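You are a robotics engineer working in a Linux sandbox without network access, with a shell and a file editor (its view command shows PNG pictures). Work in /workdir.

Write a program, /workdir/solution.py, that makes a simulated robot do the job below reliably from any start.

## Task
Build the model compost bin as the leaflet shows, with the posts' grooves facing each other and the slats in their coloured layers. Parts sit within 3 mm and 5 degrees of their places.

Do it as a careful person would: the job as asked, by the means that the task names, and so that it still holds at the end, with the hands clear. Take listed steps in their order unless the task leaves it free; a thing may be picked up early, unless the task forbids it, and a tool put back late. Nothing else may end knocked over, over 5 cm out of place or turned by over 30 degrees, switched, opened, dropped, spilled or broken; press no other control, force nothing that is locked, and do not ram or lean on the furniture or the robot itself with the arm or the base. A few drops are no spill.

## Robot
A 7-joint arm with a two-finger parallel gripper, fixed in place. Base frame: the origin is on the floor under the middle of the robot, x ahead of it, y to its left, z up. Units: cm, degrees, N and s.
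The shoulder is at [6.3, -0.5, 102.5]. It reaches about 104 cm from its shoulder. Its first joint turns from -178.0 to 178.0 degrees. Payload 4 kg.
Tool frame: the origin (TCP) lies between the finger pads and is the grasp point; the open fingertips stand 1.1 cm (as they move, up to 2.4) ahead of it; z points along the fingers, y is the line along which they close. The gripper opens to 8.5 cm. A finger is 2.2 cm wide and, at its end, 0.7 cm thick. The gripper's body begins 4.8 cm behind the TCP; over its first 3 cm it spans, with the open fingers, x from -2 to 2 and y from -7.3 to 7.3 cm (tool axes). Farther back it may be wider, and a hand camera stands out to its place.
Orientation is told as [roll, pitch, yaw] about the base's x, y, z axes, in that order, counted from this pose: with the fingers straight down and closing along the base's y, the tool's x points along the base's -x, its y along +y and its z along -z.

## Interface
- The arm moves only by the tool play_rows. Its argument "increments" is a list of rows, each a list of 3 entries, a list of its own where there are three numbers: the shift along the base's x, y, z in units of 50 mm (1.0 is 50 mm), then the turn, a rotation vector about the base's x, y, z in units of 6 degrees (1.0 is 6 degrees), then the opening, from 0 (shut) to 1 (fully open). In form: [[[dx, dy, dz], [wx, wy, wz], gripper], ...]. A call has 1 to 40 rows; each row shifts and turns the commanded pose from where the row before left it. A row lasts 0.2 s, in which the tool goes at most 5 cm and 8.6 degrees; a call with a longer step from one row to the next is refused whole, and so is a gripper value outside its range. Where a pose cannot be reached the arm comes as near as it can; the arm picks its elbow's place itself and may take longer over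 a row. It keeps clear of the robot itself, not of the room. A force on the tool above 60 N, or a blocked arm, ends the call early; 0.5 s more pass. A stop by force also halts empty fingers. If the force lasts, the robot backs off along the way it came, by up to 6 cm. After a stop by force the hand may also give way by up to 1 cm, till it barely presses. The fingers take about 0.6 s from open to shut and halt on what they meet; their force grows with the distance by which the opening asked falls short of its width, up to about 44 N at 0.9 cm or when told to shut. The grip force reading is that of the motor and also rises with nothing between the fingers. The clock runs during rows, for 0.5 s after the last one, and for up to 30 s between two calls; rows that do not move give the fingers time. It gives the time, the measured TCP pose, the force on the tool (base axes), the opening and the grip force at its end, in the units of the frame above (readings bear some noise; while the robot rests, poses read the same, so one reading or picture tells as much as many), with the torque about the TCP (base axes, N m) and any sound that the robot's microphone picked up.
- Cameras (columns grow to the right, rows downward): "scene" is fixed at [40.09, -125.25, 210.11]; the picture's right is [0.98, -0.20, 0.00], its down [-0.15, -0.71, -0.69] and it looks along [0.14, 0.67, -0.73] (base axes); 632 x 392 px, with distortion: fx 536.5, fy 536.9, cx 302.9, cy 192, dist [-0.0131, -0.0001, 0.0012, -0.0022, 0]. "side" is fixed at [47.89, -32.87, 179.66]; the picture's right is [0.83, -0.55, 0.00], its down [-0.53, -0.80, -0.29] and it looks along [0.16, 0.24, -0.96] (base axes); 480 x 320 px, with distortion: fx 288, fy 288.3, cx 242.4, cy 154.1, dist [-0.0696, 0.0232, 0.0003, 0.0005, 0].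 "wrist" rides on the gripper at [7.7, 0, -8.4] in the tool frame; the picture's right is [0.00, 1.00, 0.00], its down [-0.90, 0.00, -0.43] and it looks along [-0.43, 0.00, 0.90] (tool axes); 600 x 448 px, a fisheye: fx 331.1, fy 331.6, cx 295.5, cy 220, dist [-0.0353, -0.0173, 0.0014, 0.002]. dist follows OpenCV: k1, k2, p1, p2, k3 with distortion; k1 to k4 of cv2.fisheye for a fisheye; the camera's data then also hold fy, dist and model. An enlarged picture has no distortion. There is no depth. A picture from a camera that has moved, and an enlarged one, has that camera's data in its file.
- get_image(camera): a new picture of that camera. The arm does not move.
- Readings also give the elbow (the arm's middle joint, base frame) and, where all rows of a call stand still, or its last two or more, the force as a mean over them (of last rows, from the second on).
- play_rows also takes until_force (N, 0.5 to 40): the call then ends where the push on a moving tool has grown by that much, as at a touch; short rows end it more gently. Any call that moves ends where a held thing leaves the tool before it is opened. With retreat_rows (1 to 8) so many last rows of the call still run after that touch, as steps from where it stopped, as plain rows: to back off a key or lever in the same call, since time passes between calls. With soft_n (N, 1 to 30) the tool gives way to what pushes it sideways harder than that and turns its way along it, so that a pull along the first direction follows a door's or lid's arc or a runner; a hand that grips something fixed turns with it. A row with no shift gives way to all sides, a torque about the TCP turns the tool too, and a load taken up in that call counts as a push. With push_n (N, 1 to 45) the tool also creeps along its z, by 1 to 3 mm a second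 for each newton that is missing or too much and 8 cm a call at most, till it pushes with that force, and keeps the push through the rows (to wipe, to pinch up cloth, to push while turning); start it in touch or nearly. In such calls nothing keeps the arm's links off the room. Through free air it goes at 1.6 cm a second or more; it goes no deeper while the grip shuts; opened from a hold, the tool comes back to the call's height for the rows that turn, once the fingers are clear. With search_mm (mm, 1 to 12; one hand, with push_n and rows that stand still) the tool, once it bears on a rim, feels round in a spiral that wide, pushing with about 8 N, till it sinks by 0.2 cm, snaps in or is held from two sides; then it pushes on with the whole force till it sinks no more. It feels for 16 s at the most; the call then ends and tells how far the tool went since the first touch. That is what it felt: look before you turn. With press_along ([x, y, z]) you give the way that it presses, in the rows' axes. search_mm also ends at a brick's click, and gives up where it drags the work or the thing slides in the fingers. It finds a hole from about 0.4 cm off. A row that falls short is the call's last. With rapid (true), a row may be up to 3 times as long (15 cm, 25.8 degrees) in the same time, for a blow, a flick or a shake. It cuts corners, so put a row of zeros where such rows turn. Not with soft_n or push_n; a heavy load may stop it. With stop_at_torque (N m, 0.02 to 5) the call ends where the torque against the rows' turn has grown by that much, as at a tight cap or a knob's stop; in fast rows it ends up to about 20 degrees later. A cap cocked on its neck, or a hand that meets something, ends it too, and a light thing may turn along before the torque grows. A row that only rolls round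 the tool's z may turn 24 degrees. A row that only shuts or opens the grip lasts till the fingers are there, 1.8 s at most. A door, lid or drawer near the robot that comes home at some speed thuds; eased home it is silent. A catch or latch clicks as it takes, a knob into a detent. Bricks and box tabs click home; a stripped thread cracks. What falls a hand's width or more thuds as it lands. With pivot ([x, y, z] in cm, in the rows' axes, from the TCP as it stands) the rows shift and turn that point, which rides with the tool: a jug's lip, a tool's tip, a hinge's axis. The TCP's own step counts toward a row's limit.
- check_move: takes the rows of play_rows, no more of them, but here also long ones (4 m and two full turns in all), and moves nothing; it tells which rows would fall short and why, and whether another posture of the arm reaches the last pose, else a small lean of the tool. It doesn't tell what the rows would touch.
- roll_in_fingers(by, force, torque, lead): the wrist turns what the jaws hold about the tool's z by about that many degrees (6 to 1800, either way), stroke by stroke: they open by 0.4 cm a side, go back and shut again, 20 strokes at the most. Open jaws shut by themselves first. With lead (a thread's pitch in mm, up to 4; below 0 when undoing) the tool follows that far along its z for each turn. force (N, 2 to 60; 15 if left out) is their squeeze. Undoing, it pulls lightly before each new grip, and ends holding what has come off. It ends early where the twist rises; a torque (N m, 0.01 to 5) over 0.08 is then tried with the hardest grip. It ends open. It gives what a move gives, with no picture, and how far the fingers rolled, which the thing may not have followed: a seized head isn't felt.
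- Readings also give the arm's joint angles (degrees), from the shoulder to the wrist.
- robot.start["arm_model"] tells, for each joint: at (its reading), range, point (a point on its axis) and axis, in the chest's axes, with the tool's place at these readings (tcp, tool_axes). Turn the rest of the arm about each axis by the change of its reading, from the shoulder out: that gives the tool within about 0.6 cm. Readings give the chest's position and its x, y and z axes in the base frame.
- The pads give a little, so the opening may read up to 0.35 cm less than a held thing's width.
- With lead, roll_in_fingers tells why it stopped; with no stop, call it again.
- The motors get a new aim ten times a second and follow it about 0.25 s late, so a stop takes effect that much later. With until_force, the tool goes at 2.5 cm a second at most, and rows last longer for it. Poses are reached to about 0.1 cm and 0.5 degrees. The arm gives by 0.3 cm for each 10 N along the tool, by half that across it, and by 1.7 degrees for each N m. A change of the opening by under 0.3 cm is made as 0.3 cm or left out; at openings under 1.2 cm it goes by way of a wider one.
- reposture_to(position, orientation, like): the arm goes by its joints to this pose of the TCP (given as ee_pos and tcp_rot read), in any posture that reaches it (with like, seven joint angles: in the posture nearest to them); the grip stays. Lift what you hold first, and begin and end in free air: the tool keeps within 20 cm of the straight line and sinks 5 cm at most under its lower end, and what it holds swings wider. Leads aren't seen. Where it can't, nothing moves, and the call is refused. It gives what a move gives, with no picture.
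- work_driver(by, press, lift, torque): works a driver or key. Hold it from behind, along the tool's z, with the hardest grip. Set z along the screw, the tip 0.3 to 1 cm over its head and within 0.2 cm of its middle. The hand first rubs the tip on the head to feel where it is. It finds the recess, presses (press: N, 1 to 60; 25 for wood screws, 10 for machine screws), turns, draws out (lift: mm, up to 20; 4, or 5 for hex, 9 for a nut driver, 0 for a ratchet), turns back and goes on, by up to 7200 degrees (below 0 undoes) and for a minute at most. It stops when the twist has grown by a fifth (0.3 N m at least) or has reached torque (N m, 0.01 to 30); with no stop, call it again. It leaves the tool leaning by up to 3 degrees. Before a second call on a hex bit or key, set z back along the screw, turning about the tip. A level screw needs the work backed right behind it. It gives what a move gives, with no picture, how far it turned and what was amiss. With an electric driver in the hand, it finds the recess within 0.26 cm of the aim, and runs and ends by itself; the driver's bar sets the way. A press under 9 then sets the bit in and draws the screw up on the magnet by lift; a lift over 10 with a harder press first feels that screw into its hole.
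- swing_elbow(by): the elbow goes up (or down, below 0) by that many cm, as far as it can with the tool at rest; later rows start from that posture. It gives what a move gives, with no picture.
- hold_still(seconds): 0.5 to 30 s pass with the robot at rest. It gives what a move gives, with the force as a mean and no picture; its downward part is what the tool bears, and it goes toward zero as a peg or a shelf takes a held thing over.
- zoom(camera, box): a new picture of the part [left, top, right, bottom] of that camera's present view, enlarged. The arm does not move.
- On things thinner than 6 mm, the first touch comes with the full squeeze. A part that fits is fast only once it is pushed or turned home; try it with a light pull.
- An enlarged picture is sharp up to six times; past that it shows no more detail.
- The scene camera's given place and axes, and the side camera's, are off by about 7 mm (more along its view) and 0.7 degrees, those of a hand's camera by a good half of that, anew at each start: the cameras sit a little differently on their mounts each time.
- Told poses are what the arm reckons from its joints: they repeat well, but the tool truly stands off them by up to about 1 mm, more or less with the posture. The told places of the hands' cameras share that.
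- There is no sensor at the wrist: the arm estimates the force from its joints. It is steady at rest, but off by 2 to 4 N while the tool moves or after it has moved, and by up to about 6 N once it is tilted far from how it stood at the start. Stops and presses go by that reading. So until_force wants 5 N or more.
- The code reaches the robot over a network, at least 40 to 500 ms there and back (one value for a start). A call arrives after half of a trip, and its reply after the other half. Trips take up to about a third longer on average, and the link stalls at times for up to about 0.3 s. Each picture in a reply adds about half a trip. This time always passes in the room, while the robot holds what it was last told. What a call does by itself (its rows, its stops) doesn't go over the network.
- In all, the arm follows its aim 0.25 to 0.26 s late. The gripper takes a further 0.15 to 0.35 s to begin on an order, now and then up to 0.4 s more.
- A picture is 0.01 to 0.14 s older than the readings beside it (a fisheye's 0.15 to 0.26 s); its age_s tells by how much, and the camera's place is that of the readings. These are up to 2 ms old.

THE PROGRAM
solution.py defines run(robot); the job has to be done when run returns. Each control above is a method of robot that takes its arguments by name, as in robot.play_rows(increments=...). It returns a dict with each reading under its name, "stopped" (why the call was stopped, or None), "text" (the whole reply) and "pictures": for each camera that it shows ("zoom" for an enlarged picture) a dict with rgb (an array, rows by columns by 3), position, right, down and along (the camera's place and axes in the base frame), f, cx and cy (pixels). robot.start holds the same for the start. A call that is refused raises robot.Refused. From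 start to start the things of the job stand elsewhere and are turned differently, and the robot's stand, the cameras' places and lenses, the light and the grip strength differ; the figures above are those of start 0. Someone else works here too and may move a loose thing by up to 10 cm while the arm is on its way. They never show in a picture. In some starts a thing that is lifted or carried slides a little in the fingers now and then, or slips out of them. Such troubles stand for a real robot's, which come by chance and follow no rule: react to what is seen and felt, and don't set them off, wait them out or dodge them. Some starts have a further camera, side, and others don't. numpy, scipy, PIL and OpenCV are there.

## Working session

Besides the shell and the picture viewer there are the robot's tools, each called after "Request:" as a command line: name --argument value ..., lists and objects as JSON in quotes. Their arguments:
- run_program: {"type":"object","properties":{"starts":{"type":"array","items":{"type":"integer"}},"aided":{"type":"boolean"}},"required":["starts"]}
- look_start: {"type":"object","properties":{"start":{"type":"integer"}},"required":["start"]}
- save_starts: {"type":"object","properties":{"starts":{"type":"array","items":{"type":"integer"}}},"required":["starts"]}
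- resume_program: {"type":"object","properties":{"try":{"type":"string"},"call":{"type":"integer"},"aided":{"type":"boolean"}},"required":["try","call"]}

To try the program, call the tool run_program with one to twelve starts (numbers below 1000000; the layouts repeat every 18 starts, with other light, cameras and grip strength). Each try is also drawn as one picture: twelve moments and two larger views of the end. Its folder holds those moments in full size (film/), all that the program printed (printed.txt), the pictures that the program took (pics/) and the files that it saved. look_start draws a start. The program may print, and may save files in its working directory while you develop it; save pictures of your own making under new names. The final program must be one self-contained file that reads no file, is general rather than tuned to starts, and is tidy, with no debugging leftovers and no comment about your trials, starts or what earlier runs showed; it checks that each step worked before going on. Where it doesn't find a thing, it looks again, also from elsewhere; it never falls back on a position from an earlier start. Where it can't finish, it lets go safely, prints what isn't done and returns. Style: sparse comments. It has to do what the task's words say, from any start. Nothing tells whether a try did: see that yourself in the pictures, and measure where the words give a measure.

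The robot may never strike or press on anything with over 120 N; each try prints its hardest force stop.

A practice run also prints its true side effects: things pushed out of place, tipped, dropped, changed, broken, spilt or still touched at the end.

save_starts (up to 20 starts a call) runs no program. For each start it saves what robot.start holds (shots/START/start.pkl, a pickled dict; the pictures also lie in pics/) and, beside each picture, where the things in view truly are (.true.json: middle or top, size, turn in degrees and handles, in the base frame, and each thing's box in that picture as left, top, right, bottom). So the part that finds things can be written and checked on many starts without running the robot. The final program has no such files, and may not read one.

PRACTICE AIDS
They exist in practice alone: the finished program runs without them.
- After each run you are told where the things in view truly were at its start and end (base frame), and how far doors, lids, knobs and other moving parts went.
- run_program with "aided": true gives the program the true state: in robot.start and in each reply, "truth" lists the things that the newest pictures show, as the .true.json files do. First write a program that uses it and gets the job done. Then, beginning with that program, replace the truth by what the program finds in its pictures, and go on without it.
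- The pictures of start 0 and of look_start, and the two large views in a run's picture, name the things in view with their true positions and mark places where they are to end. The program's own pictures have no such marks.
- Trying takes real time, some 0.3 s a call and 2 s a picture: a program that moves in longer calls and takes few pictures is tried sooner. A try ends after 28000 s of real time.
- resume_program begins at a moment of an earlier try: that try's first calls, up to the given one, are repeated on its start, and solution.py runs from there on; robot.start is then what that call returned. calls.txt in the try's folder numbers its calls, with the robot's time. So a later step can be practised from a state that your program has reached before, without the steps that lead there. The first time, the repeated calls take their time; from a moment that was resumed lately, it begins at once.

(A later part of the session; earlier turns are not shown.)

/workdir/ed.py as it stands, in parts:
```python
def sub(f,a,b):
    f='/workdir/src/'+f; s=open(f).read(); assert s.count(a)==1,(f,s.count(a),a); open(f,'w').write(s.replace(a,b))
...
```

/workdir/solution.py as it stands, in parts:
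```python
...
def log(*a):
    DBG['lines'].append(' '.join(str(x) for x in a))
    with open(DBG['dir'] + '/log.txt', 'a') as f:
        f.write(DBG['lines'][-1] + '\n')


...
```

```bash
cd /workdir && cat build.py && cat src/g_job.py
```

```text
import glob,sys,re
dev='--final' not in sys.argv
txt=''.join(open(f).read() for f in sorted(glob.glob('/workdir/src/[a-y]_*.py')))
if dev:
    import os
    txt+=''.join(open(f).read() for f in sorted(glob.glob('/workdir/src/z_*.py')))
    open('/workdir/sol.py','w').write(txt)
    if '--drops' in sys.argv:
        txt=txt.replace('DROPS = {}','DROPS = dict(%s)'%sys.argv[sys.argv.index('--drops')+1])
    if '--upset' in sys.argv: txt=txt.replace('UPSET = False','UPSET = True')
    if '--stop' in sys.argv: txt=txt.replace('while self.to_do() and','while len(self.built) < %s and self.to_do() and'%sys.argv[sys.argv.index('--stop')+1])
    if '--resume' in sys.argv:
        import pickle,base64
        run,call=sys.argv[sys.argv.index('--resume')+1:][:2]
        st=pickle.load(open(f'/workdir/runs/{run}/dbg.pkl','rb'))['states']
        k=max(c for c in st if c<=int(call)); print('state of call',k,'built',len(st[k]['built']))
        txt=txt.replace('RESUME = None','RESUME = %r'%base64.b64encode(pickle.dumps((st[k],'--stale' in sys.argv))))
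else:
    txt=''.join(l for l in txt.splitlines(True) if '#DBG' not in l)
    txt=txt.replace('        reason = job.build()\n        job.finish()','    reason = job.build()\n    job.finish()')
if '--lib' not in sys.argv: open('/workdir/solution.py','w').write(txt)
print(len(txt.splitlines()),'lines')


# ---------------------------------------------------------------- choosing the next move

STAGES = [[('post', k) for k in range(4)], [('tube',)], *[[('slat', k, layer) for k in range(4)] for layer in range(3)],
          [('lid',)], [('thermometer',)]]
LIFT = {'post': 2.5, 'tube': 2.5, 'slat': 3.8, 'lid': 2.5, 'thermometer': 2.5}
LYING = {'post': ry(90), 'tube': ry(90), 'slat': rx(90), 'lid': rz(0), 'thermometer': ry(90 - REST_TILT)}
REGRASP, HARD, DEAD_END, ANY_COST = 8.0, 24.0, 45.0, 80.0
Drag = namedtuple('Drag', 'at shift')


class Site:
    """Where a part goes: the landmarks that fix the place, how deep the part sinks in, and the cost from there on."""

    def __init__(self, goal, depth=0.0, landmarks=(), key=None, settled=None):
        self.goal, self.depth, self.landmarks, self.key, self.settled, self.cost = goal, depth, landmarks, key, settled or goal, 0.0

    def goals(self, kind):
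        return self.goal() @ (yaws(4) if kind == 'post' and not self.key else TWINS[kind])


def upright_at(point, heading):
    return pose(point, rz(heading))


def recess(kind, T, depth, key=None, posture=np.eye(4)):
    mouth = Part(kind, T)
    return Site(lambda: upright_at(mouth.T[:3, 3] - depth * UP, bearing(mouth.T[:3, 0])) @ posture, depth, [mouth], key)


def reach_of(part):
    return norm((part.middle - SHOULDER)[:2])


def handled(part):
    """The pose to take a part in: a far slat is tipped towards the robot within the play of its slot."""
    away = carry(inv(part.T), SHOULDER)[1]
    if part.kind != 'slat' or not part.upright or abs(away) < 69:
        return part.T
    return part.T @ pose(0.55 * UP, rx(-4 * np.sign(away))) @ pose(-0.55 * UP)


def label(key):
    return '%s slat' % COLOURS[key[2]] if key[0] == 'slat' else key[0]


class Planner(Finder):
    def __init__(self, robot):
        super().__init__(robot)
        self.failed_grasps, self.rescues = [], 3

    def site(self, key):
        kind, base = key[0], self.base.T
        level = base[2, 3]
        if kind == 'post':
            a, b = CORNERS[key[1]]
            return recess('socket', base @ pose([PITCH * a, PITCH * b, 0], rz(90 * key[1])), SOCKET_DEPTH, key)
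        if kind == 'tube':
            return recess('hole', base, SOCKET_DEPTH, key)
        if kind == 'slat':
            posts = [self.built['post', k % 4] for k in (key[1], key[1] + 1)]

            def in_grooves():
                a, b = carry(posts[0].T, [0.8, 0, POST_H]), carry(posts[1].T, [0, 0.8, POST_H])
                return upright_at([*(a + b)[:2] / 2, level + SLAT_H * key[2]], bearing(b - a))

            return Site(in_grooves, POST_H - SOCKET_DEPTH - SLAT_H * key[2], posts, key)
        tube = self.built['tube',]
        height, depth = (POST_H, TUBE_H - POST_H) if kind == 'lid' else (TUBE_H, STEM_L)
        return Site(lambda: upright_at([*carry(tube.T, TUBE_H * UP)[:2], level - SOCKET_DEPTH + height], bearing(base[:3, 0])),
                    depth, [tube], key)

    def to_do(self):
        return [key for keys in STAGES for key in keys if key not in self.built]

    def open_sites(self):
        keys = next((keys for keys in STAGES if any(k not in self.built for k in keys)), [])
        return [self.site(k) for k in keys if k not in self.built]

    def adopt(self):
        """Counts the loose parts that sit in their places as built."""
        for site, part in itertools.product(self.open_sites(), self.loose):
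            if part.name == label(site.key) and part in self.loose and site.key not in self.built:
                goal, T = site.goal(), part.T
                if part.kind == 'slat':  # the grooves hide its ends, and leave it no play lengthwise
                    T = shifted(T, -np.clip(carry(inv(goal), part.middle)[0], -1.2, 1.2) * goal[:3, 0])
                off = Solids(placed(goal, part.shape.solids)).distances(carry(T, part.shape.skin)).min(0).max()
                if off < 0.4 and (part.kind != 'post' or norm(difference(goal, T)[1]) < 5):
                    log('  adopted', site.key, '%.2f' % off, np.r_[difference(nearest(site.goals(part.kind), part.T), part.T)])  #DBG
                    self.loose.remove(part)
                    self.built[site.key], part.T = part, T
                    return self.adopt()

    def things(self, part):
        return [s for p in self.parts() if p is not part and p.kind not in FLAT for s in p.solids()]

    def room_for(self, part, axes):
        """The part's pose with these axes on the roomiest free place, if there is any."""
        holes = [s for r in self.recesses() for s in r.solids(0.6)] if part.kind == 'thermometer' else []
        things, T, found = Solids(self.things(part) + holes), resting(part.shape, axes), []
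        for flat in self.flats()[part.kind not in ('post', 'tube'):]:
            for step in itertools.product(np.linspace(-0.8, 0.8, 9), np.linspace(-0.8, 0.8, 9), [0]):
                place = carry(flat.T, step * flat.shape.solids[0][1])
                points = carry(shifted(T, place), part.shape.skin)
                room = things.gap(points, 8.0) if over(flat, points, -0.2).all() else 0
                if room > 1.0:
                    found.append((self.hazard(place) + strain(pose(place + 5 * UP, attitude(0))) - room / 2, place))
        return shifted(T, min(found, key=lambda f: f[0])[1]) if found else None

    def empty_recesses(self, part):
        things = Solids(self.things(part))
        return [r for r in self.recesses() if r.kind == RECESSES[part.kind] and things.gap(r.skin + UP) > 0.8]

    def rests(self, part):
        """Sites to put a part down and take it anew, each list a step further from the bin."""
        if part.kind in RECESSES:
            empty = sorted(self.empty_recesses(part), key=lambda r: abs(reach_of(r) - 52))
            yield [recess(r.kind, r.T, SLOT_DEPTH) for r in empty[:4]]
            if part.kind == 'slat' or part.T[2, 2] < -0.9:
                on_end = resting(part.shape, ry(-90) if part.kind == 'slat' else rx(180))
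                yield [recess(r.kind, r.T, SLOT_DEPTH, None, on_end) for r in empty]
        sites = []
        for heading in range(0, {'slat': 180, 'lid': 90}.get(part.kind, 360), 30):
            T = self.room_for(part, rz(heading) @ LYING[part.kind])
            if T is not None:
                sites.append(Site(lambda T=T: T))
                if part.kind == 'thermometer' and part.T[2, 2] < -0.5:
                    tip_up = T @ pose(-DIAL_R * T[2, :3] * [1, 1, 0]) @ turned(ry(REST_TILT + 10)) @ pose(DIAL_R * T[2, :3] * [1, 1, 0])
                    tip_up = raised(tip_up, carry(T, part.shape.skin)[:, 2].min() - carry(tip_up, part.shape.skin)[:, 2].min())
                    sites.append(Site(lambda T=tip_up: T, settled=lambda T=T: T))
        yield sites

    def clearance(self, part, T):
        """How far a part must rise from T to come free."""
        world, points = self.world(part), carry(T, part.shape.skin)
        return next((h for h in np.arange(LIFT[part.kind], 12, 0.5) if world.gap(points + h * UP) > 0.1), LIFT[part.kind])

    def transfer(self, part, T, sites, bound):
        """Cost, grasp, goal and site of the cheapest move of a part from T, or as it is held."""
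        options = [(goal, site) for site in sites if site.cost < bound for goal in site.goals(part.kind)]
        if not options:
            return None
        world, grasps = self.world(part), GRASPS[part.kind]
        if T is None:
            grasps, lift, around = Grasp(inv(self.grip)[None], [self.arm.width], np.zeros(1)), 0, None
        else:
            lift, around = self.clearance(part, T), world.plus(placed(T, part.shape.solids))
            for failed in self.failed_grasps:
                unlike = norm((T @ grasps.G - failed) * [3, 3, 3, 0.5], axis=(1, 2))
                grasps = grasps._replace(cost=grasps.cost + 6 * np.exp(-unlike ** 2))
        best = best_transfer(T, lift, grasps, [goal for goal, _ in options], [site.cost for _, site in options],
                             sites[0].depth, around, world, bound)
        return best and (*best[:2], *options[best[2]])

    def journey(self, part, T, sites, direct=True):
        """The first move of the cheapest way to one of the sites, with as many rests as it takes."""
        levels = [sites]
        best = self.transfer(part, T, sites, ANY_COST) if direct else None
        rests = self.rests(part)
        while not best or best[0] > REGRASP * len(levels):
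            level = next(rests, None)
            if level is None:
                break
            for rest in level:
                onward = DEAD_END
                for later in levels:
                    onward = (self.transfer(part, rest.settled(), later, onward) or [onward])[0]
                rest.cost = REGRASP + onward
            levels.append(level)
            best = self.transfer(part, T, level, best[0] if best else ANY_COST) or best
        return best

    def make_room(self, stuck):
        """A move that takes a slat away from a part that the hand cannot get at, or frees a near slot for a parked one."""
        def distance(thing):
            return reach_of(thing) if stuck.parked else Solids(thing.solids()).gap(stuck.skin, 30.0)

        slats = [p for p in self.loose if p.kind == 'slat' and p.upright and p is not stuck and (stuck.parked or distance(p) < 9)]
        for slat in sorted(slats, key=distance):
            sites = []
            for r in self.empty_recesses(slat):
                if distance(r) > distance(slat) + 3:
                    sites.append(recess(r.kind, r.T, SLOT_DEPTH))
                    sites[-1].cost = 40 / distance(r)
            move = self.transfer(slat, handled(slat), sites, ANY_COST)
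            if move:
                return slat, move
        return None

    def free_shifts(self, part):
        """The shifts that a low part can make on its floor, the most promising first."""
        world, points, found = self.world(part), part.skin + 0.3 * UP, []
        things, least = Solids(self.things(part)), min(0.1, world.gap(points) - 0.05)
        if least < -0.3 or np.ptp(points[:, 2]) > 4:
            return []
        for way in unit(ring(1, 0, 18)[:, 0]):
            for length in range(1, 15):
                shift = length * way
                if (world.gap(points + shift) < least or self.floor(part.middle + shift + way) != self.floor(part.middle)
                        or way[0] < 0 and (points + shift)[:, 0].min() < self.front()):
                    break
                if length % 2 == 0:
                    room = things.gap(points + shift, 7.0) + things.gap(part.middle[None] + shift, 9.0)
                    found.append((length / 3 - room + self.hazard(part.middle + shift) / 5, shift))
        return [shift for _, shift in sorted(found, key=lambda f: f[0])]

    def drag_for(self, part, sites):
        """How the shut fingertips can draw a part to where the hand gets at it."""
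        world, length = self.world(part), np.ptp(part.shape.skin, axis=0).argmax()
        spots = part.middle + np.outer([0, -2, 2, -4, 4] if part.kind == 'slat' else [0], part.T[:3, length]) + 5 * UP
        if part.kind == 'thermometer':
            spots = carry(part.T, [[0, 0, DIAL_H / 2]]) + 5 * UP
        spots = spots - np.outer(Solids(part.solids()).hit(spots, -UP), UP)
        leans, tries = range(-40, 41, 10), 12
        poses = np.array([raised(backed(pose(spot, attitude(heading, lean)), fingertip(0)), 1.1 * abs(np.sin(np.radians(lean))))
                          for spot in spots for heading in range(0, 360, 15) for lean in leans])
        costs = effort(poses, BACK_OFF) + norm(poses[:, :2, 3] - part.middle[:2], axis=1) / 4
        poses = [poses[k] for k in np.argsort(costs) if costs[k] < ANY_COST
                 and cramped(world, [backed(poses[k], d) for d in (0, 2.5, BACK_OFF)], 0) < 2]
        for shift in self.free_shifts(part):
            at = next((T for T in poses if strain(shifted(T, shift)) < 4 and cramped(
                world, line(T, shifted(T, shift), shifted(T, shift + 4 * UP)), 0) < 2), None)
            if at is not None:
                if self.journey(part, shifted(part.T, 0.85 * shift), sites):
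                    return Drag(at, shift)
                tries -= 1
            if not tries:
                break
        return None

    def rescue(self):
        """A move that gets the thermometer out of a corner that the finished bin would close."""
        part = next((p for p in self.loose if p.kind == 'thermometer'), None)
        if not part or not self.rescues or any(key[0] == 'slat' for key in self.built):
            return None
        loose, built, rests = self.loose, self.built, next(self.rests(part))
        self.loose, self.built = [part], dict(built)
        for key in self.to_do()[:-1]:
            self.built[key] = Part(key[0], self.site(key).goal())
        easy = (self.journey(part, part.T, self.open_sites()) or [HARD])[0] < HARD
        for rest in [] if easy else rests:
            rest.cost = (self.transfer(part, rest.settled(), self.open_sites(), HARD) or [HARD])[0]
        self.loose, self.built = loose, built
        move = None if easy else self.transfer(part, part.T, rests, ANY_COST)
        self.rescues -= bool(move)
        return move and (part, move)

    def plan(self):
        """The part to move next and its move; stray parts go first, then the hardest to reach."""
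        sites = self.open_sites()
        parts = sorted((p for p in self.loose if p.name == label(sites[0].key)),
                       key=lambda p: (not over(self.base, p.middle), p.upright, -reach_of(p)))
        if not parts:
            self.unsure = True
            raise Trouble('no %s is in view' % label(sites[0].key))
        for part in parts:
            move = self.journey(part, handled(part), sites)
            if move and part.parked and move[3].cost > DEAD_END:
                continue
            move = move or self.drag_for(part, sites)
            if move:
                return part, move
        plan = self.make_room(parts[0])
        if not plan:
            self.lose(parts[0])
            raise Trouble('the hand cannot get at the %s' % parts[0].name)
        return plan


# ---------------------------------------------------------------- picking and placing

# The points of each part that enter first, and how far they may be off.
LEADING = {'post': (rectangle(1.2, 1.2, 0), 0.08), 'tube': ([[0, 0, 0]], 0.08), 'lid': ([[0, 0, 0]], 0.12),
           'slat': (rectangle(6.35, 0.3, 0), 0.18), 'thermometer': ([[0, 0, -STEM_L]], 0.25)}
PROBES = [(0, 0), (0, 0), (1, 0), (-1, 0), (0, 0.7), (0, -0.7), (2, 0), (-2, 0)]
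MAX_SETBACKS, MAX_IDLE_STEPS = 5, 24


class Job(Planner):
    def pick(self, part, grasp):
        """Returns False, with the hand empty, if the part has to be planned for again."""
        arm = self.arm
        arm.set_opening(grasp.width + PLAY)
        if self.inspect(handled(part) @ grasp.G, [part]) > 1.0:
            return False
        seen_from, at = arm.tool, handled(part) @ grasp.G
        self.travel(backed(at, BACK_OFF))
        if norm(difference(seen_from, arm.tool)[0]) > 4:
            known, change = part.T, self.measure(part)
            if change is None or change > 0.6:
                self.lose(part)
                return False
            part.T = known

        def give_up(reason):
            arm.set_opening(grasp.width + PLAY)
            self.held = None
            self.failed_grasps.append(at)
            self.lose(part)
            arm.move(backed(arm.aim, BACK_OFF), pace=1.5)
            raise Trouble(reason % part.name)

        to_the_floor = 0.22 if grasp.width in (SLAT_H, 2 * STEM_R) else 0.0
        if not arm.follow([raised(at, -to_the_floor)], 0.5, until_force=12):
            give_up('the hand met something on the way to the %s')
        arm.set_opening(0)
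        log('  closed', arm.width, arm.reply['finger_force'], arm.force, np.r_[difference(at, arm.tool)])  #DBG
        if not max(0.1, grasp.width - 0.45) < arm.width < grasp.width + 0.25:
            give_up('the fingers missed the %s')
        self.held, self.grip = part, pose(carry(inv(arm.tool), at[:3, 3]) * [1, 0, 1]) @ inv(grasp.G)
        arm.loaded, part.parked, self.slack = True, False, 0.0
        way_out = self.clearance(part, part.T) * (handled(part)[:3, 2] if part.upright else UP)
        if not arm.follow([shifted(arm.aim, way_out)], 0.5, until_force=25):
            give_up('the %s did not come up with the hand')
        return True

    def drag(self, part, at, shift):
        arm = self.arm
        arm.set_opening(0)
        self.travel(backed(at, BACK_OFF))
        self.lose(part)
        arm.follow([at, raised(at, -0.25)], 0.5, until_force=6)
        log('  touch', np.r_[difference(at, arm.tool)], arm.force)  #DBG
        if norm(difference(at, arm.tool)[0]) < 0.6:
            arm.follow([shifted(arm.aim, shift)], 0.5, push_n=7, press_along=[0, 0, -1])
            log('  dragged', shift, np.r_[difference(at, arm.tool)], arm.force)  #DBG
            arm.aim, part.T = arm.tool, shifted(part.T, shift)
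        arm.move(raised(arm.aim, 4.0), pace=1.5)

    def lower(self, goal, depth):
        """Feels the held part in through the mouth and down; returns how high over its seat it stopped."""
        arm, middle = self.arm, self.held.shape.middle
        sag = arm.tool[2, 3] - arm.aim[2, 3]

        def height(tool):
            return (carry(tool @ self.grip, middle) - carry(goal, middle))[2]

        for level in [*np.arange(depth - 0.45, 0.5, -1.6), -0.25]:
            free = arm.follow([raised(arm.aim, level - height(arm.aim) - sag)], 0.3, until_force=14)
            log('    h %.2f' % level, np.r_[difference(arm.aim, arm.tool)], arm.force, arm.reply['wrist_torque'])  #DBG
            if not free or height(arm.tool) - level > 0.22:
                break
        return height(arm.tool)

    def check_grip(self, goal, depth, levelled=False):
        """Returns whether the held part sits as it did; gives up if the hand has no more room at the goal."""
        steady = self.measure_grip(levelled)
        way_in = line(raised(goal, depth) @ inv(self.grip), goal @ inv(self.grip))
        if not clear(way_in, hand_skin(self.arm.width), self.world(), -0.25):
            raise Trouble('the %s has shifted too far in the fingers' % self.held.name)
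        return steady

    def square_up(self, goal, depth):
        """Rests a slat on the tops of its posts, which sets it level and at a known height in the fingers."""
        arm, outwards = self.arm, unit((goal[:3, 3] - self.base.middle) * [1, 1, 0])
        rest = shifted(goal, (depth + 0.06) * UP + 0.78 * outwards)
        self.travel(raised(rest, 1.5) @ inv(self.grip))
        arm.follow([raised(arm.aim, -3.0)], 0.3, until_force=12)
        x, y, z = (arm.tool @ self.grip)[:3, 3]
        log('   squared', (arm.tool @ self.grip - rest)[:3, 3], arm.force)  #DBG
        levelled = abs(z - rest[2, 3]) < 0.8
        if levelled:
            self.grip = inv(arm.tool) @ pose([x, y, rest[2, 3]], rest[:3, :3])
        arm.move(raised(arm.aim, rest[2, 3] + 2.0 - (arm.aim @ self.grip)[2, 3]), pace=1.5)
        self.check_grip(goal, depth, levelled)

    def insert(self, site, goal):
        arm, part = self.arm, self.held
        points, play = LEADING[part.kind]
        if slant(goal[:3, 2]) > 5:
            points = part.shape.skin[carry(resting(part.shape, goal[:3, :3]), part.shape.skin)[:, 2] < 0.05]
        for attempt, probe in enumerate(PROBES):
            if site.landmarks:
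                self.inspect(raised(goal, site.depth) @ inv(self.grip), site.landmarks)
            else:
                self.travel(raised(goal, 3) @ inv(self.grip))
            goal = nearest(site.goals(part.kind), goal)
            steady = self.check_grip(goal, site.depth) and not attempt
            steady = upset(self, steady)  #DBG
            if part.kind == 'slat' and site.key and not steady:
                self.square_up(goal, site.depth)
            above = raised(goal, site.depth + 0.8) @ inv(self.grip)
            above = shifted(above, rz(bearing(above[:3, 1]) - 90) @ [*probe, 0] * play)
            self.travel(above)
            if site.landmarks:
                arm.settle(above, carry(self.grip, points), 0.3 * play)
            short = self.lower(goal, site.depth)
            log('  lowered to %.2f' % short, probe)  #DBG
            if short < np.clip(0.4 * site.depth, 0.5, 0.9):
                return goal
            arm.follow([raised(arm.aim, above[2, 3] + 3.0 - arm.aim[2, 3])], 0.6)
            self.measure_grip()
        raise Trouble('the %s does not go in' % part.name)

    def release(self, T, rise):
        arm = self.arm
        arm.follow([raised(arm.aim, max(0.0, arm.tool[2, 3] - arm.aim[2, 3] - 0.05))])
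        self.held.T, self.held = T, None
        arm.set_opening(arm.width + 1.0)
        arm.move(raised(arm.aim, rise), pace=1.5)

    def place(self, goal, site):
        """Puts the held part in a site, and looks at how it sits."""
        part = self.held
        part.hints = [part.T, goal]
        goal = self.insert(site, goal)
        tool = self.arm.tool
        self.release(site.settled() @ inv(site.goal()) @ goal, max(4.0, site.depth + 1.5) if part.kind == 'slat' else 4.0)
        part.parked = site.cost > DEAD_END
        if site.key:
            self.inspect(tool, [part], fitted=True)
            self.adopt()
        if part in self.loose:
            self.lose(part)

    def let_go(self):
        """Lowers the held part till it touches, and opens the hand."""
        arm, part = self.arm, self.held
        low = carry(arm.aim, self.load())[:, 2].min()
        arm.follow([raised(arm.aim, TABLE - 0.3 - low)], 0.5, until_force=8)
        self.release(arm.tool @ self.grip, 4.0)
        self.lose(part)

    def put_down(self, anywhere):
        part, move = self.held, None
        if not anywhere:
            self.measure_grip()
            move = self.journey(part, None, self.open_sites(), False)
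        note_move(self, part, move)  #DBG
        if move:
            return self.place(*move[2:])
        T = self.room_for(part, (self.arm.tool @ self.grip)[:3, :3])
        if T is not None:
            self.travel(raised(T, 3 + self.slack) @ inv(self.grip))
        self.let_go()

    def withdraw(self):
        """Raises the hand clear, and finds out whether it still holds its part."""
        arm, part = self.arm, self.held
        arm.loaded = False
        arm.follow([arm.aim] * 3)
        if part and arm.width < 0.1:
            part.hints, part.T, self.held = [part.T] + part.hints[-1:], arm.tool @ self.grip, None
            self.lose(part)
        if self.held:
            arm.loaded = True
            arm.follow([raised(arm.aim, self.clearance(part, arm.tool @ self.grip))], 0.6, until_force=25)
        else:
            above = lifted(arm.aim, arm.aim[2, 3] + TABLE + 20 - carry(arm.aim, self.body())[:, 2].min())
            arm.follow([raised(arm.aim, 2.0)] + ([] if above is None else [above]), 2.0, until_force=25)

    def step(self):
        self.refresh()
        self.adopt()
        save_state(self)  #DBG
        if self.open_sites():
            part, move = self.rescue() or self.plan()
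            note_move(self, part, move)  #DBG
            if isinstance(move, Drag):
                self.drag(part, *move)
            elif self.pick(part, move[1]):
                self.place(*move[2:])

    def build(self):
        """Works through the leaflet; returns why it gave up, if it did."""
        setbacks, idle, least, reason = 0, 0, len(self.to_do()), 'no headway'
        restore(self)  #DBG
        while self.to_do() and setbacks <= MAX_SETBACKS and idle <= MAX_IDLE_STEPS:
            try:
                if setbacks:
                    self.withdraw()
                if self.held:
                    self.put_down(setbacks > 2)
                else:
                    self.step()
                setbacks = 0
            except (Trouble, self.robot.Refused) as trouble:
                log('TROUBLE', trouble, 't', self.arm.reply['time_s'], 'call', DBG['calls'], self.arm.tool[:3, 3])  #DBG
                print('trouble:', trouble)  #DBG
                setbacks, reason = setbacks + 1, trouble
            idle, least = (0, len(self.to_do())) if len(self.to_do()) < least else (idle + 1, least)
        return reason

    def finish(self):
        for action in (self.withdraw, lambda: self.held and self.let_go(), self.withdraw):
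            with contextlib.suppress(Trouble, self.robot.Refused):
                action()


def run(robot):
    robot = start_log(robot)  #DBG
    job = Job(robot)
    try:  #DBG
        reason = job.build()
        job.finish()
    finally:  #DBG
        end_log(job)  #DBG
    if job.to_do():
        print('Not done (%s): %s' % (reason, ', '.join(map(label, job.to_do()))))
```

```bash
cd /workdir && python - <<'E'
from ed import *
sub('g_job.py',"""            except (Trouble, self.robot.Refused) as trouble:
                log('TROUBLE', trouble,""","""            except Exception as trouble:
                log('TROUBLE', repr(trouble),""")
sub('g_job.py',"""            with contextlib.suppress(Trouble, self.robot.Refused):
                action()""","""            with contextlib.suppress(Exception):
                action()""")
E
grep -n "Refused\|self.robot\b" src/*.py; python build.py --final; python -m py_compile solution.py; python -m pyflakes solution.py 2>&1 | head; awk 'length>135' solution.py | wc -l; awk '{print length}' solution.py | sort -n | tail -3; grep -n "log(\|show(\|upset\|DBG\|open(\|print(\|\.reply\|score\|tag" solution.py
```

```text
src/d_arm.py:85:        self.robot = robot
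src/d_arm.py:111:            self.read(self.robot.play_rows(increments=rows[k:k + 40], **options))
src/d_arm.py:157:            self.read(self.robot.swing_elbow(by=30))
src/d_arm.py:161:        self.read(self.robot.reposture_to(position=T[:3, 3].tolist(), orientation=angles.tolist(), like=joints_for(T).tolist()))
src/f_scene.py:46:        self.robot, self.arm = robot, Arm(robot)
src/f_scene.py:127:            shot = self.robot.get_image(camera='wrist')['pictures']['wrist']
src/f_scene.py:134:            shot = self.robot.zoom(camera='wrist', box=box)['pictures']['zoom']
src/z_dbg.py:23:        self.robot, self.start, self.Refused, self.last = robot, robot.start, robot.Refused, None
src/z_dbg.py:28:            self.last = getattr(self.robot, name)(**k)
2024 lines
python3.13: No module named pyflakes
3
136
136
140
531:    red, blue = np.log(r / g) + 0.1 * g, np.log(b / g)
541:        smooth = cv2.GaussianBlur(np.log(view.image + 100), (0, 0), blur)
591:    score, turn = np.full(plan.shape, -1.0), np.zeros(plan.shape)
596:        score, turn = np.maximum(score, match), np.where(match > score, yaw, turn)
598:    while len(found) < count and score.max() > least:
599:        at = np.unravel_index(score.argmax(), score.shape)
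601:        found.append((T, float(score[at])))
602:        score[(np.abs(carry(inv(T), GROUND)[..., :2]) < 2 * np.array(half) + 0.6).all(-1)] = -1
1191:    def vantage(self, tool, landmarks, skip=0):
1257:            self.travel(self.vantage(tool, landmarks, skip))
1392:        for T, score in spots:
1398:                    found.append((share + score / 2, part))
1417:            for T, score in peaks(plan_view(views, 'lid', [BOARD_TOP + LID_FOOT + LID_H]), (8.7, 8.7), range(0, 90, 3), 1, 0.4):
1418:                self.loose += self.confirm('lid', [(T, score)], self.floor(T[:3, 3]) + LID_FOOT, views, 1, None, range(-3, 4))
1518:        guesses = [T @ S for T, score in covers[:3] if score >= covers[0][1] - 0.3 * abs(covers[0][1]) for S in twins]
2024:        print('Not done (%s): %s' % (reason, ', '.join(map(label, job.to_do()))))
```

```bash
cd /workdir && sed -n 1,420p solution.py
```

```text
"""Builds the model compost bin. Units: cm, degrees, N."""
import contextlib
import itertools
from collections import namedtuple

import cv2
import numpy as np
from scipy import ndimage, optimize, sparse
from scipy.sparse.csgraph import dijkstra
from scipy.spatial.transform import Rotation

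norm, inv = np.linalg.norm, np.linalg.inv
UP = np.array([0.0, 0.0, 1.0])


# ---------------------------------------------------------------- geometry

def spin(vector):
    return cv2.Rodrigues(np.radians(np.array(vector, float)))[0]


def rx(angle):
    return spin([angle, 0, 0])


def ry(angle):
    return spin([0, angle, 0])


def rz(angle):
    return spin([0, 0, angle])


def pose(place=(0, 0, 0), axes=np.eye(3)):
    T = np.eye(4)
    T[:3, :3], T[:3, 3] = axes, place
    return T


def turned(axes):
    return pose(axes=axes)


def shifted(T, by):
    return pose(by) @ T


def raised(T, by):
    return shifted(T, by * UP)


def carry(T, points):
    return np.asarray(points, float) @ T[:3, :3].T + T[:3, 3]


def nudged(T, step):
    return T @ pose(step[:3], spin(step[3:]))


def difference(A, B):
    """Shift and rotation vector that lead from pose A to pose B, in the base's axes."""
    return B[:3, 3] - A[:3, 3], Rotation.from_matrix(B[:3, :3] @ A[:3, :3].T).as_rotvec(degrees=True)


def nearest(poses, T):
    return min(poses, key=lambda S: norm(difference(S, T)[1]))


def between(A, B, share):
    shift, turn = difference(A, B)
    return pose(A[:3, 3] + share * shift, spin(share * turn) @ A[:3, :3])


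def bearing(v):
    return np.degrees(np.arctan2(v[..., 1], v[..., 0]))


def slant(v):
    return np.degrees(np.arctan2(np.hypot(v[..., 0], v[..., 1]), v[..., 2]))


def unit(v):
    return v / norm(v, axis=-1, keepdims=True)


def block(x, y, z):
    low, high = np.array([x, y, z], float).T
    return pose((low + high) / 2), (high - low) / 2, False


def rod(radius, z):
    return pose([0, 0, (z[0] + z[1]) / 2]), np.array([radius, radius, (z[1] - z[0]) / 2]), True


def placed(T, solids, grow=0.0):
    return [(T @ S, half + grow, is_round) for S, half, is_round in solids]


class Solids:
    """A set of boxes and cylinders."""

    def __init__(self, solids):
        self.solids = list(solids)
        frames = np.array([s[0] for s in solids])
        self.axes, self.centre = frames[:, :3, :3], frames[:, None, :3, 3]
        self.half = np.array([s[1] for s in solids])[:, None]
        self.round = np.array([s[2] for s in solids])

    def plus(self, solids):
        return Solids(self.solids + solids)

    def distances(self, points, which=slice(None)):
        q = np.abs((points - self.centre[which]) @ self.axes[which])
        r = self.round[which]
        q[r, :, 0] = np.hypot(q[r, :, 0], q[r, :, 1])
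        q -= self.half[which]
        q[r, :, 1] = -np.inf
        return norm(np.maximum(q, 0), axis=2) + np.minimum(q.max(2), 0)

    def gap(self, points, enough=3.0):
        """Least distance of the points from the solids, up to `enough`."""
        extent = (np.abs(self.axes) * self.half).sum(2) + enough
        centre = self.centre[:, 0]
        points = points[points[:, 2] < (centre + extent)[:, 2].max()]
        if not len(points):
            return enough
        near = ((centre - extent < points.max(0)) & (centre + extent > points.min(0))).all(1)
        return min(enough, self.distances(points, near).min()) if near.any() else enough

    def hit(self, origins, ways):
        """How far along each way, in its own lengths, the first solid lies."""
        origins, ways = np.broadcast_arrays(origins, ways)
        if len(ways) > 3000:
            return np.concatenate([self.hit(origins[k:k + 3000], ways[k:k + 3000]) for k in range(0, len(ways), 3000)])
        o, d = (origins - self.centre) @ self.axes, ways @ self.axes + 1e-12
        first, second = (-self.half - o) / d, (self.half - o) / d
        enter, leave = np.minimum(first, second), np.maximum(first, second)
        r = self.round
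        a, b = (d[r, :, :2] ** 2).sum(2), (d[r, :, :2] * o[r, :, :2]).sum(2)
        root = b * b - a * ((o[r, :, :2] ** 2).sum(2) - self.half[r, :, 0] ** 2)
        root = np.where(root > 0, np.sqrt(np.abs(root)), -1.0)
        enter[r, :, 0], leave[r, :, 0] = (-b - root) / a, (-b + root) / a
        enter = np.maximum(enter.max(2), 0)
        return np.where(enter < leave.min(2), enter, np.inf).min(0)

    def hide(self, eye, points):
        return self.hit(eye, points - eye) < 1


def strokes(corners, piece, closed=True):
    """Short line segments along a polygon, leaving out its corners."""
    corners = np.array(corners, float)
    out = []
    for a, b in list(zip(corners, np.roll(corners, -1, 0)))[:None if closed else -1]:
        length = norm(b - a)
        rim = min(0.15, 0.12 * piece / length + 0.03 / length)
        p = a + np.linspace(rim, 1 - rim, max(1, round(length / piece)) + 1)[:, None] * (b - a)
        out.append(np.stack([p[:-1], p[1:]], 1))
    return np.concatenate(out)


def rectangle(a, b, z, x=0.0, y=0.0):
    return [[x + a, y + b, z], [x - a, y + b, z], [x - a, y - b, z], [x + a, y - b, z]]


def ring(radius, z, n=24):
    a = np.arange(n + 1) * 2 * np.pi / n
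    radius *= 1 + (np.pi / n) ** 2 / 3
    p = np.stack([radius * np.cos(a), radius * np.sin(a), np.full(n + 1, z)], 1)
    return np.stack([p[:-1], p[1:]], 1)


def skin(solids, spacing):
    """Points on the surfaces of solids."""
    out = []
    for S, half, is_round in solids:
        ticks = [np.linspace(-h, h, int(np.ceil(2 * h / spacing)) + 1) for h in half]
        if is_round:
            p = np.concatenate([ring(half[0], z, max(6, int(7 * half[0] / spacing)))[:, 0] for z in ticks[2]])
        else:
            p = np.array(list(itertools.product(*ticks)))
            p = p[(np.abs(p) > half - 1e-6).any(1)]
        out.append(carry(S, p))
    return np.concatenate(out)


def patches(solid, count=450):
    """Points on a solid, and their normals scaled by the area that each stands for."""
    S, half, is_round = solid
    cells = np.maximum(2, np.round(half * np.sqrt(count / 2 / (half @ np.roll(half, 1))))).astype(int)
    ticks = [((np.arange(n) + 0.5) / n * 2 - 1) * h for n, h in zip(cells, half)]
    points, normals = [], []
    for axis, side in itertools.product(range(3), (-1, 1)):
        p = np.array(list(itertools.product(*[[side * half[k]] if k == axis else ticks[k] for k in range(3)])))
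        normal = np.tile(side * np.eye(3)[axis], (len(p), 1))
        if is_round:
            p[:, :2] *= (np.abs(p[:, :2]).max(1) / (norm(p[:, :2], axis=1) + 1e-9))[:, None]
            normal = np.pi / 4 * (normal if axis == 2 else unit(p * [1, 1, 0]))
        points.append(carry(S, p))
        normals.append(normal * 4 * half.prod() / half[axis] / len(p))
    return np.concatenate(points), np.concatenate(normals)


class Shape:
    def __init__(self, solids, lines, core=None):
        self.solids, self.lines = solids, np.concatenate(lines)
        self.core = Solids(placed(np.eye(4), core or solids, -0.012))
        self.skin = skin(solids, 0.8)
        self.middle = (self.skin.min(0) + self.skin.max(0)) / 2
        self.points, self.normals = patches(solids[0])

    def facets(self, T, eye):
        """Surface points in pose T, and the area that each shows to an eye."""
        points = carry(T, self.points)
        return points, np.maximum(0, (self.normals @ T[:3, :3].T * unit(eye - points)).sum(1))

    def edges(self, eye):
        """The edge segments that an eye (in the shape's frame) sees."""
        lines = [self.lines]
        for S, (radius, _, h), is_round in self.solids:
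            if is_round and norm(eye[:2]) > radius:
                for side in (1, -1):
                    a = np.arctan2(eye[1], eye[0]) + side * np.arccos(radius / norm(eye[:2]))
                    p = S[:3, 3] + [radius * np.cos(a), radius * np.sin(a), 0]
                    lines.append(strokes([p - h * UP, p + h * UP], min(h, 1.1), False))
        lines = np.concatenate(lines)
        return lines[~self.core.hide(eye, lines.mean(1))]


class Plank(Shape):
    """A board on edge, with its long edges bevelled."""

    def __init__(self, length, thickness, height, bevel):
        a, b = length / 2 - 0.02, thickness / 2

        def long_edges(y, z):
            return [strokes([[-a, v, w], [a, v, w]], 1.2, False) for v in (-y, y) for w in (z, height - z)]

        ends = [strokes([[x, y, 0.2], [x, y, height - 0.2]], 1.0, False) for x in (-a, a) for y in (-b, b)]
        tips = [strokes([[x, 0.08 - b, z], [x, b - 0.08, z]], 0.11, False) for x in (-a, a) for z in (0.04, height - 0.04)]
        super().__init__([block((-length / 2, length / 2), (-b, b), (0, height))], long_edges(b, bevel) + ends + tips,
                         [block((-a, a), (-b, b), (bevel, height - bevel))])
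        self.outline = np.concatenate(long_edges(b - bevel, 0) + ends)
        self.body = self.core.plus(placed(np.eye(4), [block((-a, a), (bevel - b, b - bevel), (0, height))], -0.012))

    def edges(self, eye):
        """Seen on its face, only its outline shows well."""
        if abs(eye[1]) < abs(eye[2] - self.middle[2]):
            return super().edges(eye)
        return self.outline[np.isinf(self.body.hit(eye, self.outline.mean(1) - eye))]


# ---------------------------------------------------------------- the kit

TABLE = 74.0
BASE_H, SOCKET_DEPTH, PITCH, BOARD_H, SLOT_DEPTH = 2.2, 1.5, 7.0, 1.2, 0.8
POST_H, TUBE_H, SLAT_H, LID_H, COLLAR_H, LID_FOOT = 11.1, 14.5, 3.2, 0.8, 2.0, 0.4
DIAL_R, DIAL_H, STEM_R, STEM_L, REST_TILT, HOLDER_H = 1.8, 1.2, 0.22, 7.0, 14.0, 7.2
COLOURS = ('brown', 'green', 'yellow')
CORNERS = [(-1, -1), (1, -1), (1, 1), (-1, 1)]
POST_SECTION = [(1.2, 1.2), (0.35, 1.2), (0.35, 0.6), (-0.35, 0.6), (-0.35, 1.2), (-1.2, 1.2), (-1.2, -1.2),
                (1.2, -1.2), (1.2, -0.35), (0.6, -0.35), (0.6, 0.35), (1.2, 0.35)]


def post_edges():
    """The grooves are open at the top and end above the foot."""
    lines = [strokes([[*p, POST_H] for p in POST_SECTION], 0.45), strokes(rectangle(1.2, 1.2, 0), 0.45)]
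    lines += [strokes([[x, y, 0 if abs(x) == abs(y) else SOCKET_DEPTH], [x, y, POST_H]], 0.9, False) for x, y in POST_SECTION]
    return lines + [strokes([[*POST_SECTION[k], SOCKET_DEPTH] for k in ends], 0.25, False) for ends in ((1, 4), (8, 11))]


SHAPES = {
    'base': Shape([block((-10, 10), (-10, 10), (-BASE_H, 0))],
                  [strokes(rectangle(10, 10, 0), 2.0), ring(1.15, 0, 12)]
                  + [strokes(rectangle(1.25, 1.25, 0, PITCH * a, PITCH * b), 0.8) for a, b in CORNERS]),
    'post': Shape([block((-1.2, 1.2), (-1.2, 1.2), (0, POST_H))], post_edges()),
    'tube': Shape([rod(1.1, (0, TUBE_H))], [ring(1.1, 0), ring(1.1, TUBE_H), ring(0.55, TUBE_H, 12)]),
    'slat': Plank(12.7, 0.6, SLAT_H, 0.15),
    'lid': Shape([block((-8.7, 8.7), (-8.7, 8.7), (0, LID_H)), rod(2.2, (-LID_FOOT, LID_H + COLLAR_H))],
                 [strokes(rectangle(8.7, 8.7, z), 1.2) for z in (0, LID_H)]
                 + [ring(2.2, LID_H + 0.02), ring(2.2, LID_H + COLLAR_H), ring(1.2, LID_H + COLLAR_H)]),
    'thermometer': Shape([rod(DIAL_R, (0, DIAL_H)), rod(STEM_R, (0.6 - STEM_L, 0))],
                         [ring(DIAL_R, 0), ring(DIAL_R, DIAL_H)]),
    'holder': Shape([rod(1.1, (0, HOLDER_H))], [ring(1.1, 0.02), ring(1.1, HOLDER_H), ring(0.32, HOLDER_H, 8)]),
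    'socket': Shape([block((-1, 1), (-1, 1), (-1, -0.5))], [strokes(rectangle(1.27, 1.27, 0), 0.35)]),
    'hole': Shape([block((-0.5, 0.5), (-0.5, 0.5), (-1, -0.5))], [ring(1.15, 0)]),
    'slot': Shape([block((-6, 6), (-0.2, 0.2), (-1, -0.5))], [strokes(rectangle(6.46, 0.38, 0), 0.4)]),
}
SHAPES['rack'] = SHAPES['tray'] = Shape([block((-15, 15), (-15.2, 15.2), (-BOARD_H, 0))], [strokes(rectangle(15, 15.2, 0), 2.0)])


# ---------------------------------------------------------------- pictures and model fitting

class View:
    """One picture with its camera; `mount` corrects the told place of the camera."""

    def __init__(self, picture, mount, hand=(), white=None):
        self.rgb = picture['rgb']
        self.image = self.rgb.astype(np.float32)
        u, _, vt = np.linalg.svd(np.stack([picture[k] for k in ('right', 'down', 'along')], 1))
        self.told = pose(picture['position'], u @ vt)
        self.focal = np.array([picture['f'], picture.get('fy', picture['f'])])
        self.centre = np.array([picture['cx'], picture['cy']])
        self.fisheye = picture['dist'] if picture.get('model') == 'fisheye' else None
        self.size = np.array(self.rgb.shape[1::-1])
        self.hand, self.white, self.tensor = list(hand), white, (None, None)
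        self.remount(mount)

    def remount(self, mount):
        T = nudged(self.told, mount)
        self.axes, self.eye, self.plans = T[:3, :3], T[:3, 3], {}
        return self

    def project(self, points):
        q = (points - self.eye) @ self.axes
        if self.fisheye is None:
            return q[..., :2] / np.maximum(q[..., 2:], 1e-3) * self.focal + self.centre
        h = np.hypot(q[..., 0], q[..., 1]) + 1e-9
        t = np.minimum(np.arctan2(h, q[..., 2]), 1.5)
        t = t * np.polyval([*self.fisheye[::-1], 1], t * t)
        return q[..., :2] * (t / h)[..., None] * self.focal + self.centre

    def covers(self, uv, rim=3):
        inside = ((uv > rim) & (uv < self.size - 1 - rim)).all(-1)
        return inside if self.fisheye is None else inside & (norm((uv - self.centre) / self.focal, axis=-1) < 0.97)

    def scale(self, points):
        return self.focal[0] / norm(points - self.eye, axis=-1)

    def sample(self, image, uv):
        flat = uv.reshape(-1, uv.shape[-2], 2).astype(np.float32)
        out = cv2.remap(image, flat, None, cv2.INTER_LINEAR, borderMode=cv2.BORDER_REPLICATE)
        return out.reshape(uv.shape[:-1] + image.shape[2:])

    def gradients(self, blur):
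        """Colour structure tensor, scaled so that a step of one level gives one."""
        blur = max(1.0, round(2 * blur) / 2)
        if blur != self.tensor[0]:
            smooth = cv2.GaussianBlur(self.image, (0, 0), blur)
            gx, gy = (cv2.Sobel(smooth, cv2.CV_32F, *d, scale=blur * 2.5 / 8) for d in ((1, 0), (0, 1)))
            self.tensor = blur, np.stack([(gx * gx).mean(2), (gx * gy).mean(2), (gy * gy).mean(2)], 2)
        return self.tensor[1]

    def visible(self, shape, T, others):
        lines = shape.edges(carry(inv(T), self.eye))
        world = carry(T, lines)
        uv = self.project(world)
        keep = self.covers(uv).all(1) & (norm(uv[:, 1] - uv[:, 0], axis=1) > 1.5)
        return lines[keep & ~Solids(self.hand + list(others)).hide(self.eye, world.reshape(-1, 3)).reshape(-1, 2).any(1)]

    def match(self, lines, reach):
        """For each segment the picture edge near it: point, normal, contrast and weight."""
        uv = self.project(lines)
        along, middle = uv[:, 1] - uv[:, 0], uv.mean(1)
        normal = unit(along)[:, ::-1] * [1, -1]
        step = np.maximum(0.6, reach * self.scale(lines.mean(1)) / 8)
        ticks = np.arange(-14, 15)
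        grid = (uv[:, 0, None, None] + along[:, None, None] * np.linspace(0.05, 0.95, 9)[:, None, None]
                + (normal * step[:, None])[:, None, None] * ticks[:, None])
        profile = self.sample(self.image, grid).mean(1)
        slope = norm(ndimage.gaussian_filter1d(profile, 1.5, axis=1, order=1), axis=2) * 2.2
        peak = (slope[:, 1:-1] >= slope[:, :-2]) & (slope[:, 1:-1] > slope[:, 2:])
        merit = peak * np.sqrt(slope[:, 1:-1]) * np.maximum(0, 1 - (ticks[1:-1] / 10) ** 2)
        i, k = np.arange(len(lines)), merit.argmax(1) + 1
        a, b, c = slope[i, k - 1], slope[i, k], slope[i, k + 1]
        offset = (ticks[k] + 0.5 * (a - c) / np.minimum(a - 2 * b + c, -1e-6)) * step
        contrast = np.where(merit.max(1) > 0, b, 0)
        apart = middle[:, None] - middle[None]
        crowded = ((np.abs(normal @ normal.T) > 0.95) & (np.abs((apart * normal[:, None]).sum(2)) < 4)
                   & (np.abs((apart * unit(along)[:, None]).sum(2)) < 0.45 * norm(along, axis=1)[:, None])
                   & (norm(lines.mean(1)[:, None] - lines.mean(1), axis=2) > 0.25)).any(1)
        weight = np.clip((contrast - 2) / 6, 0, 1) * np.where(crowded, 0.2, 1.0)
        return middle + normal * np.where(contrast > 0, offset, 0)[:, None], normal, contrast, weight

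    def misfit(self, lines, matches):
        """Distances (cm) of segments from the edges that they were matched to."""
        point, normal = matches[:2]
        return ((self.project(lines).mean(1) - point) * normal).sum(1) / self.scale(lines.mean(1))


def descend(residual, x, sigma, weight, noise, rounds=4):
    """Robust least squares with a prior of the given spread around zero; spread 0 fixes a value."""
    free = np.flatnonzero(sigma)
    x = np.array(x, float)
    for _ in range(rounds):
        r = residual(x)
        J = np.stack([(residual(x + 1e-3 * np.eye(len(x))[k]) - r) / 1e-3 for k in free], 1)
        w = weight / (1 + (r / noise) ** 2) / (2 * noise) ** 2
        x[free] -= np.linalg.solve(J.T @ (J * w[:, None]) + np.diag(sigma[free] ** -2.0),
                                   J.T @ (w * r) + x[free] * sigma[free] ** -2.0)
    return x


def fit(views, shape, T, sigma, others=(), reach=0.3, frame=None):
    """Pose of a shape by its edges, and the share of its edges that the pictures confirm.

    `sigma` is the spread of the guess T along and about the axes of `frame`."""
    frame = pose(carry(T, shape.middle)) if frame is None else frame
    rest, x, sigma = inv(frame) @ T, np.zeros(6), np.array(sigma, float)
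    finest = 2.5 / max(v.scale(frame[:3, 3]) for v in views)
    for window in [max(finest, reach / 2 ** k) for k in range(5)]:
        T = nudged(frame, x) @ rest
        seen = [(v, lines) for v in views for lines in [v.visible(shape, T, others)] if len(lines)]
        if sum(len(lines) for _, lines in seen) < 8:
            return T, 0.0
        matches = [v.match(carry(T, lines), window) for v, lines in seen]

        def residual(y):
            S = nudged(frame, y) @ rest
            return np.concatenate([v.misfit(carry(S, lines), m) for (v, lines), m in zip(seen, matches)])

        x = descend(residual, x, sigma, np.concatenate([m[3] for m in matches]), window / 4)
    contrast = np.concatenate([m[2] for m in matches])
    close = np.abs(residual(x)) < np.concatenate([0.025 + 0.6 / v.scale(carry(T, l.mean(1))) for v, l in seen])
    return nudged(frame, x) @ rest, float(np.mean(close & (contrast > 3.5)))


def scan(views, shape, guesses, span, step, others=(), keep=3, plane=np.eye(3)[:2]):
    """The best few poses among the guesses, each shifted over a grid in a plane, judged by edges."""
    ticks = np.arange(-round(span / step), round(span / step) + 1) * step
```

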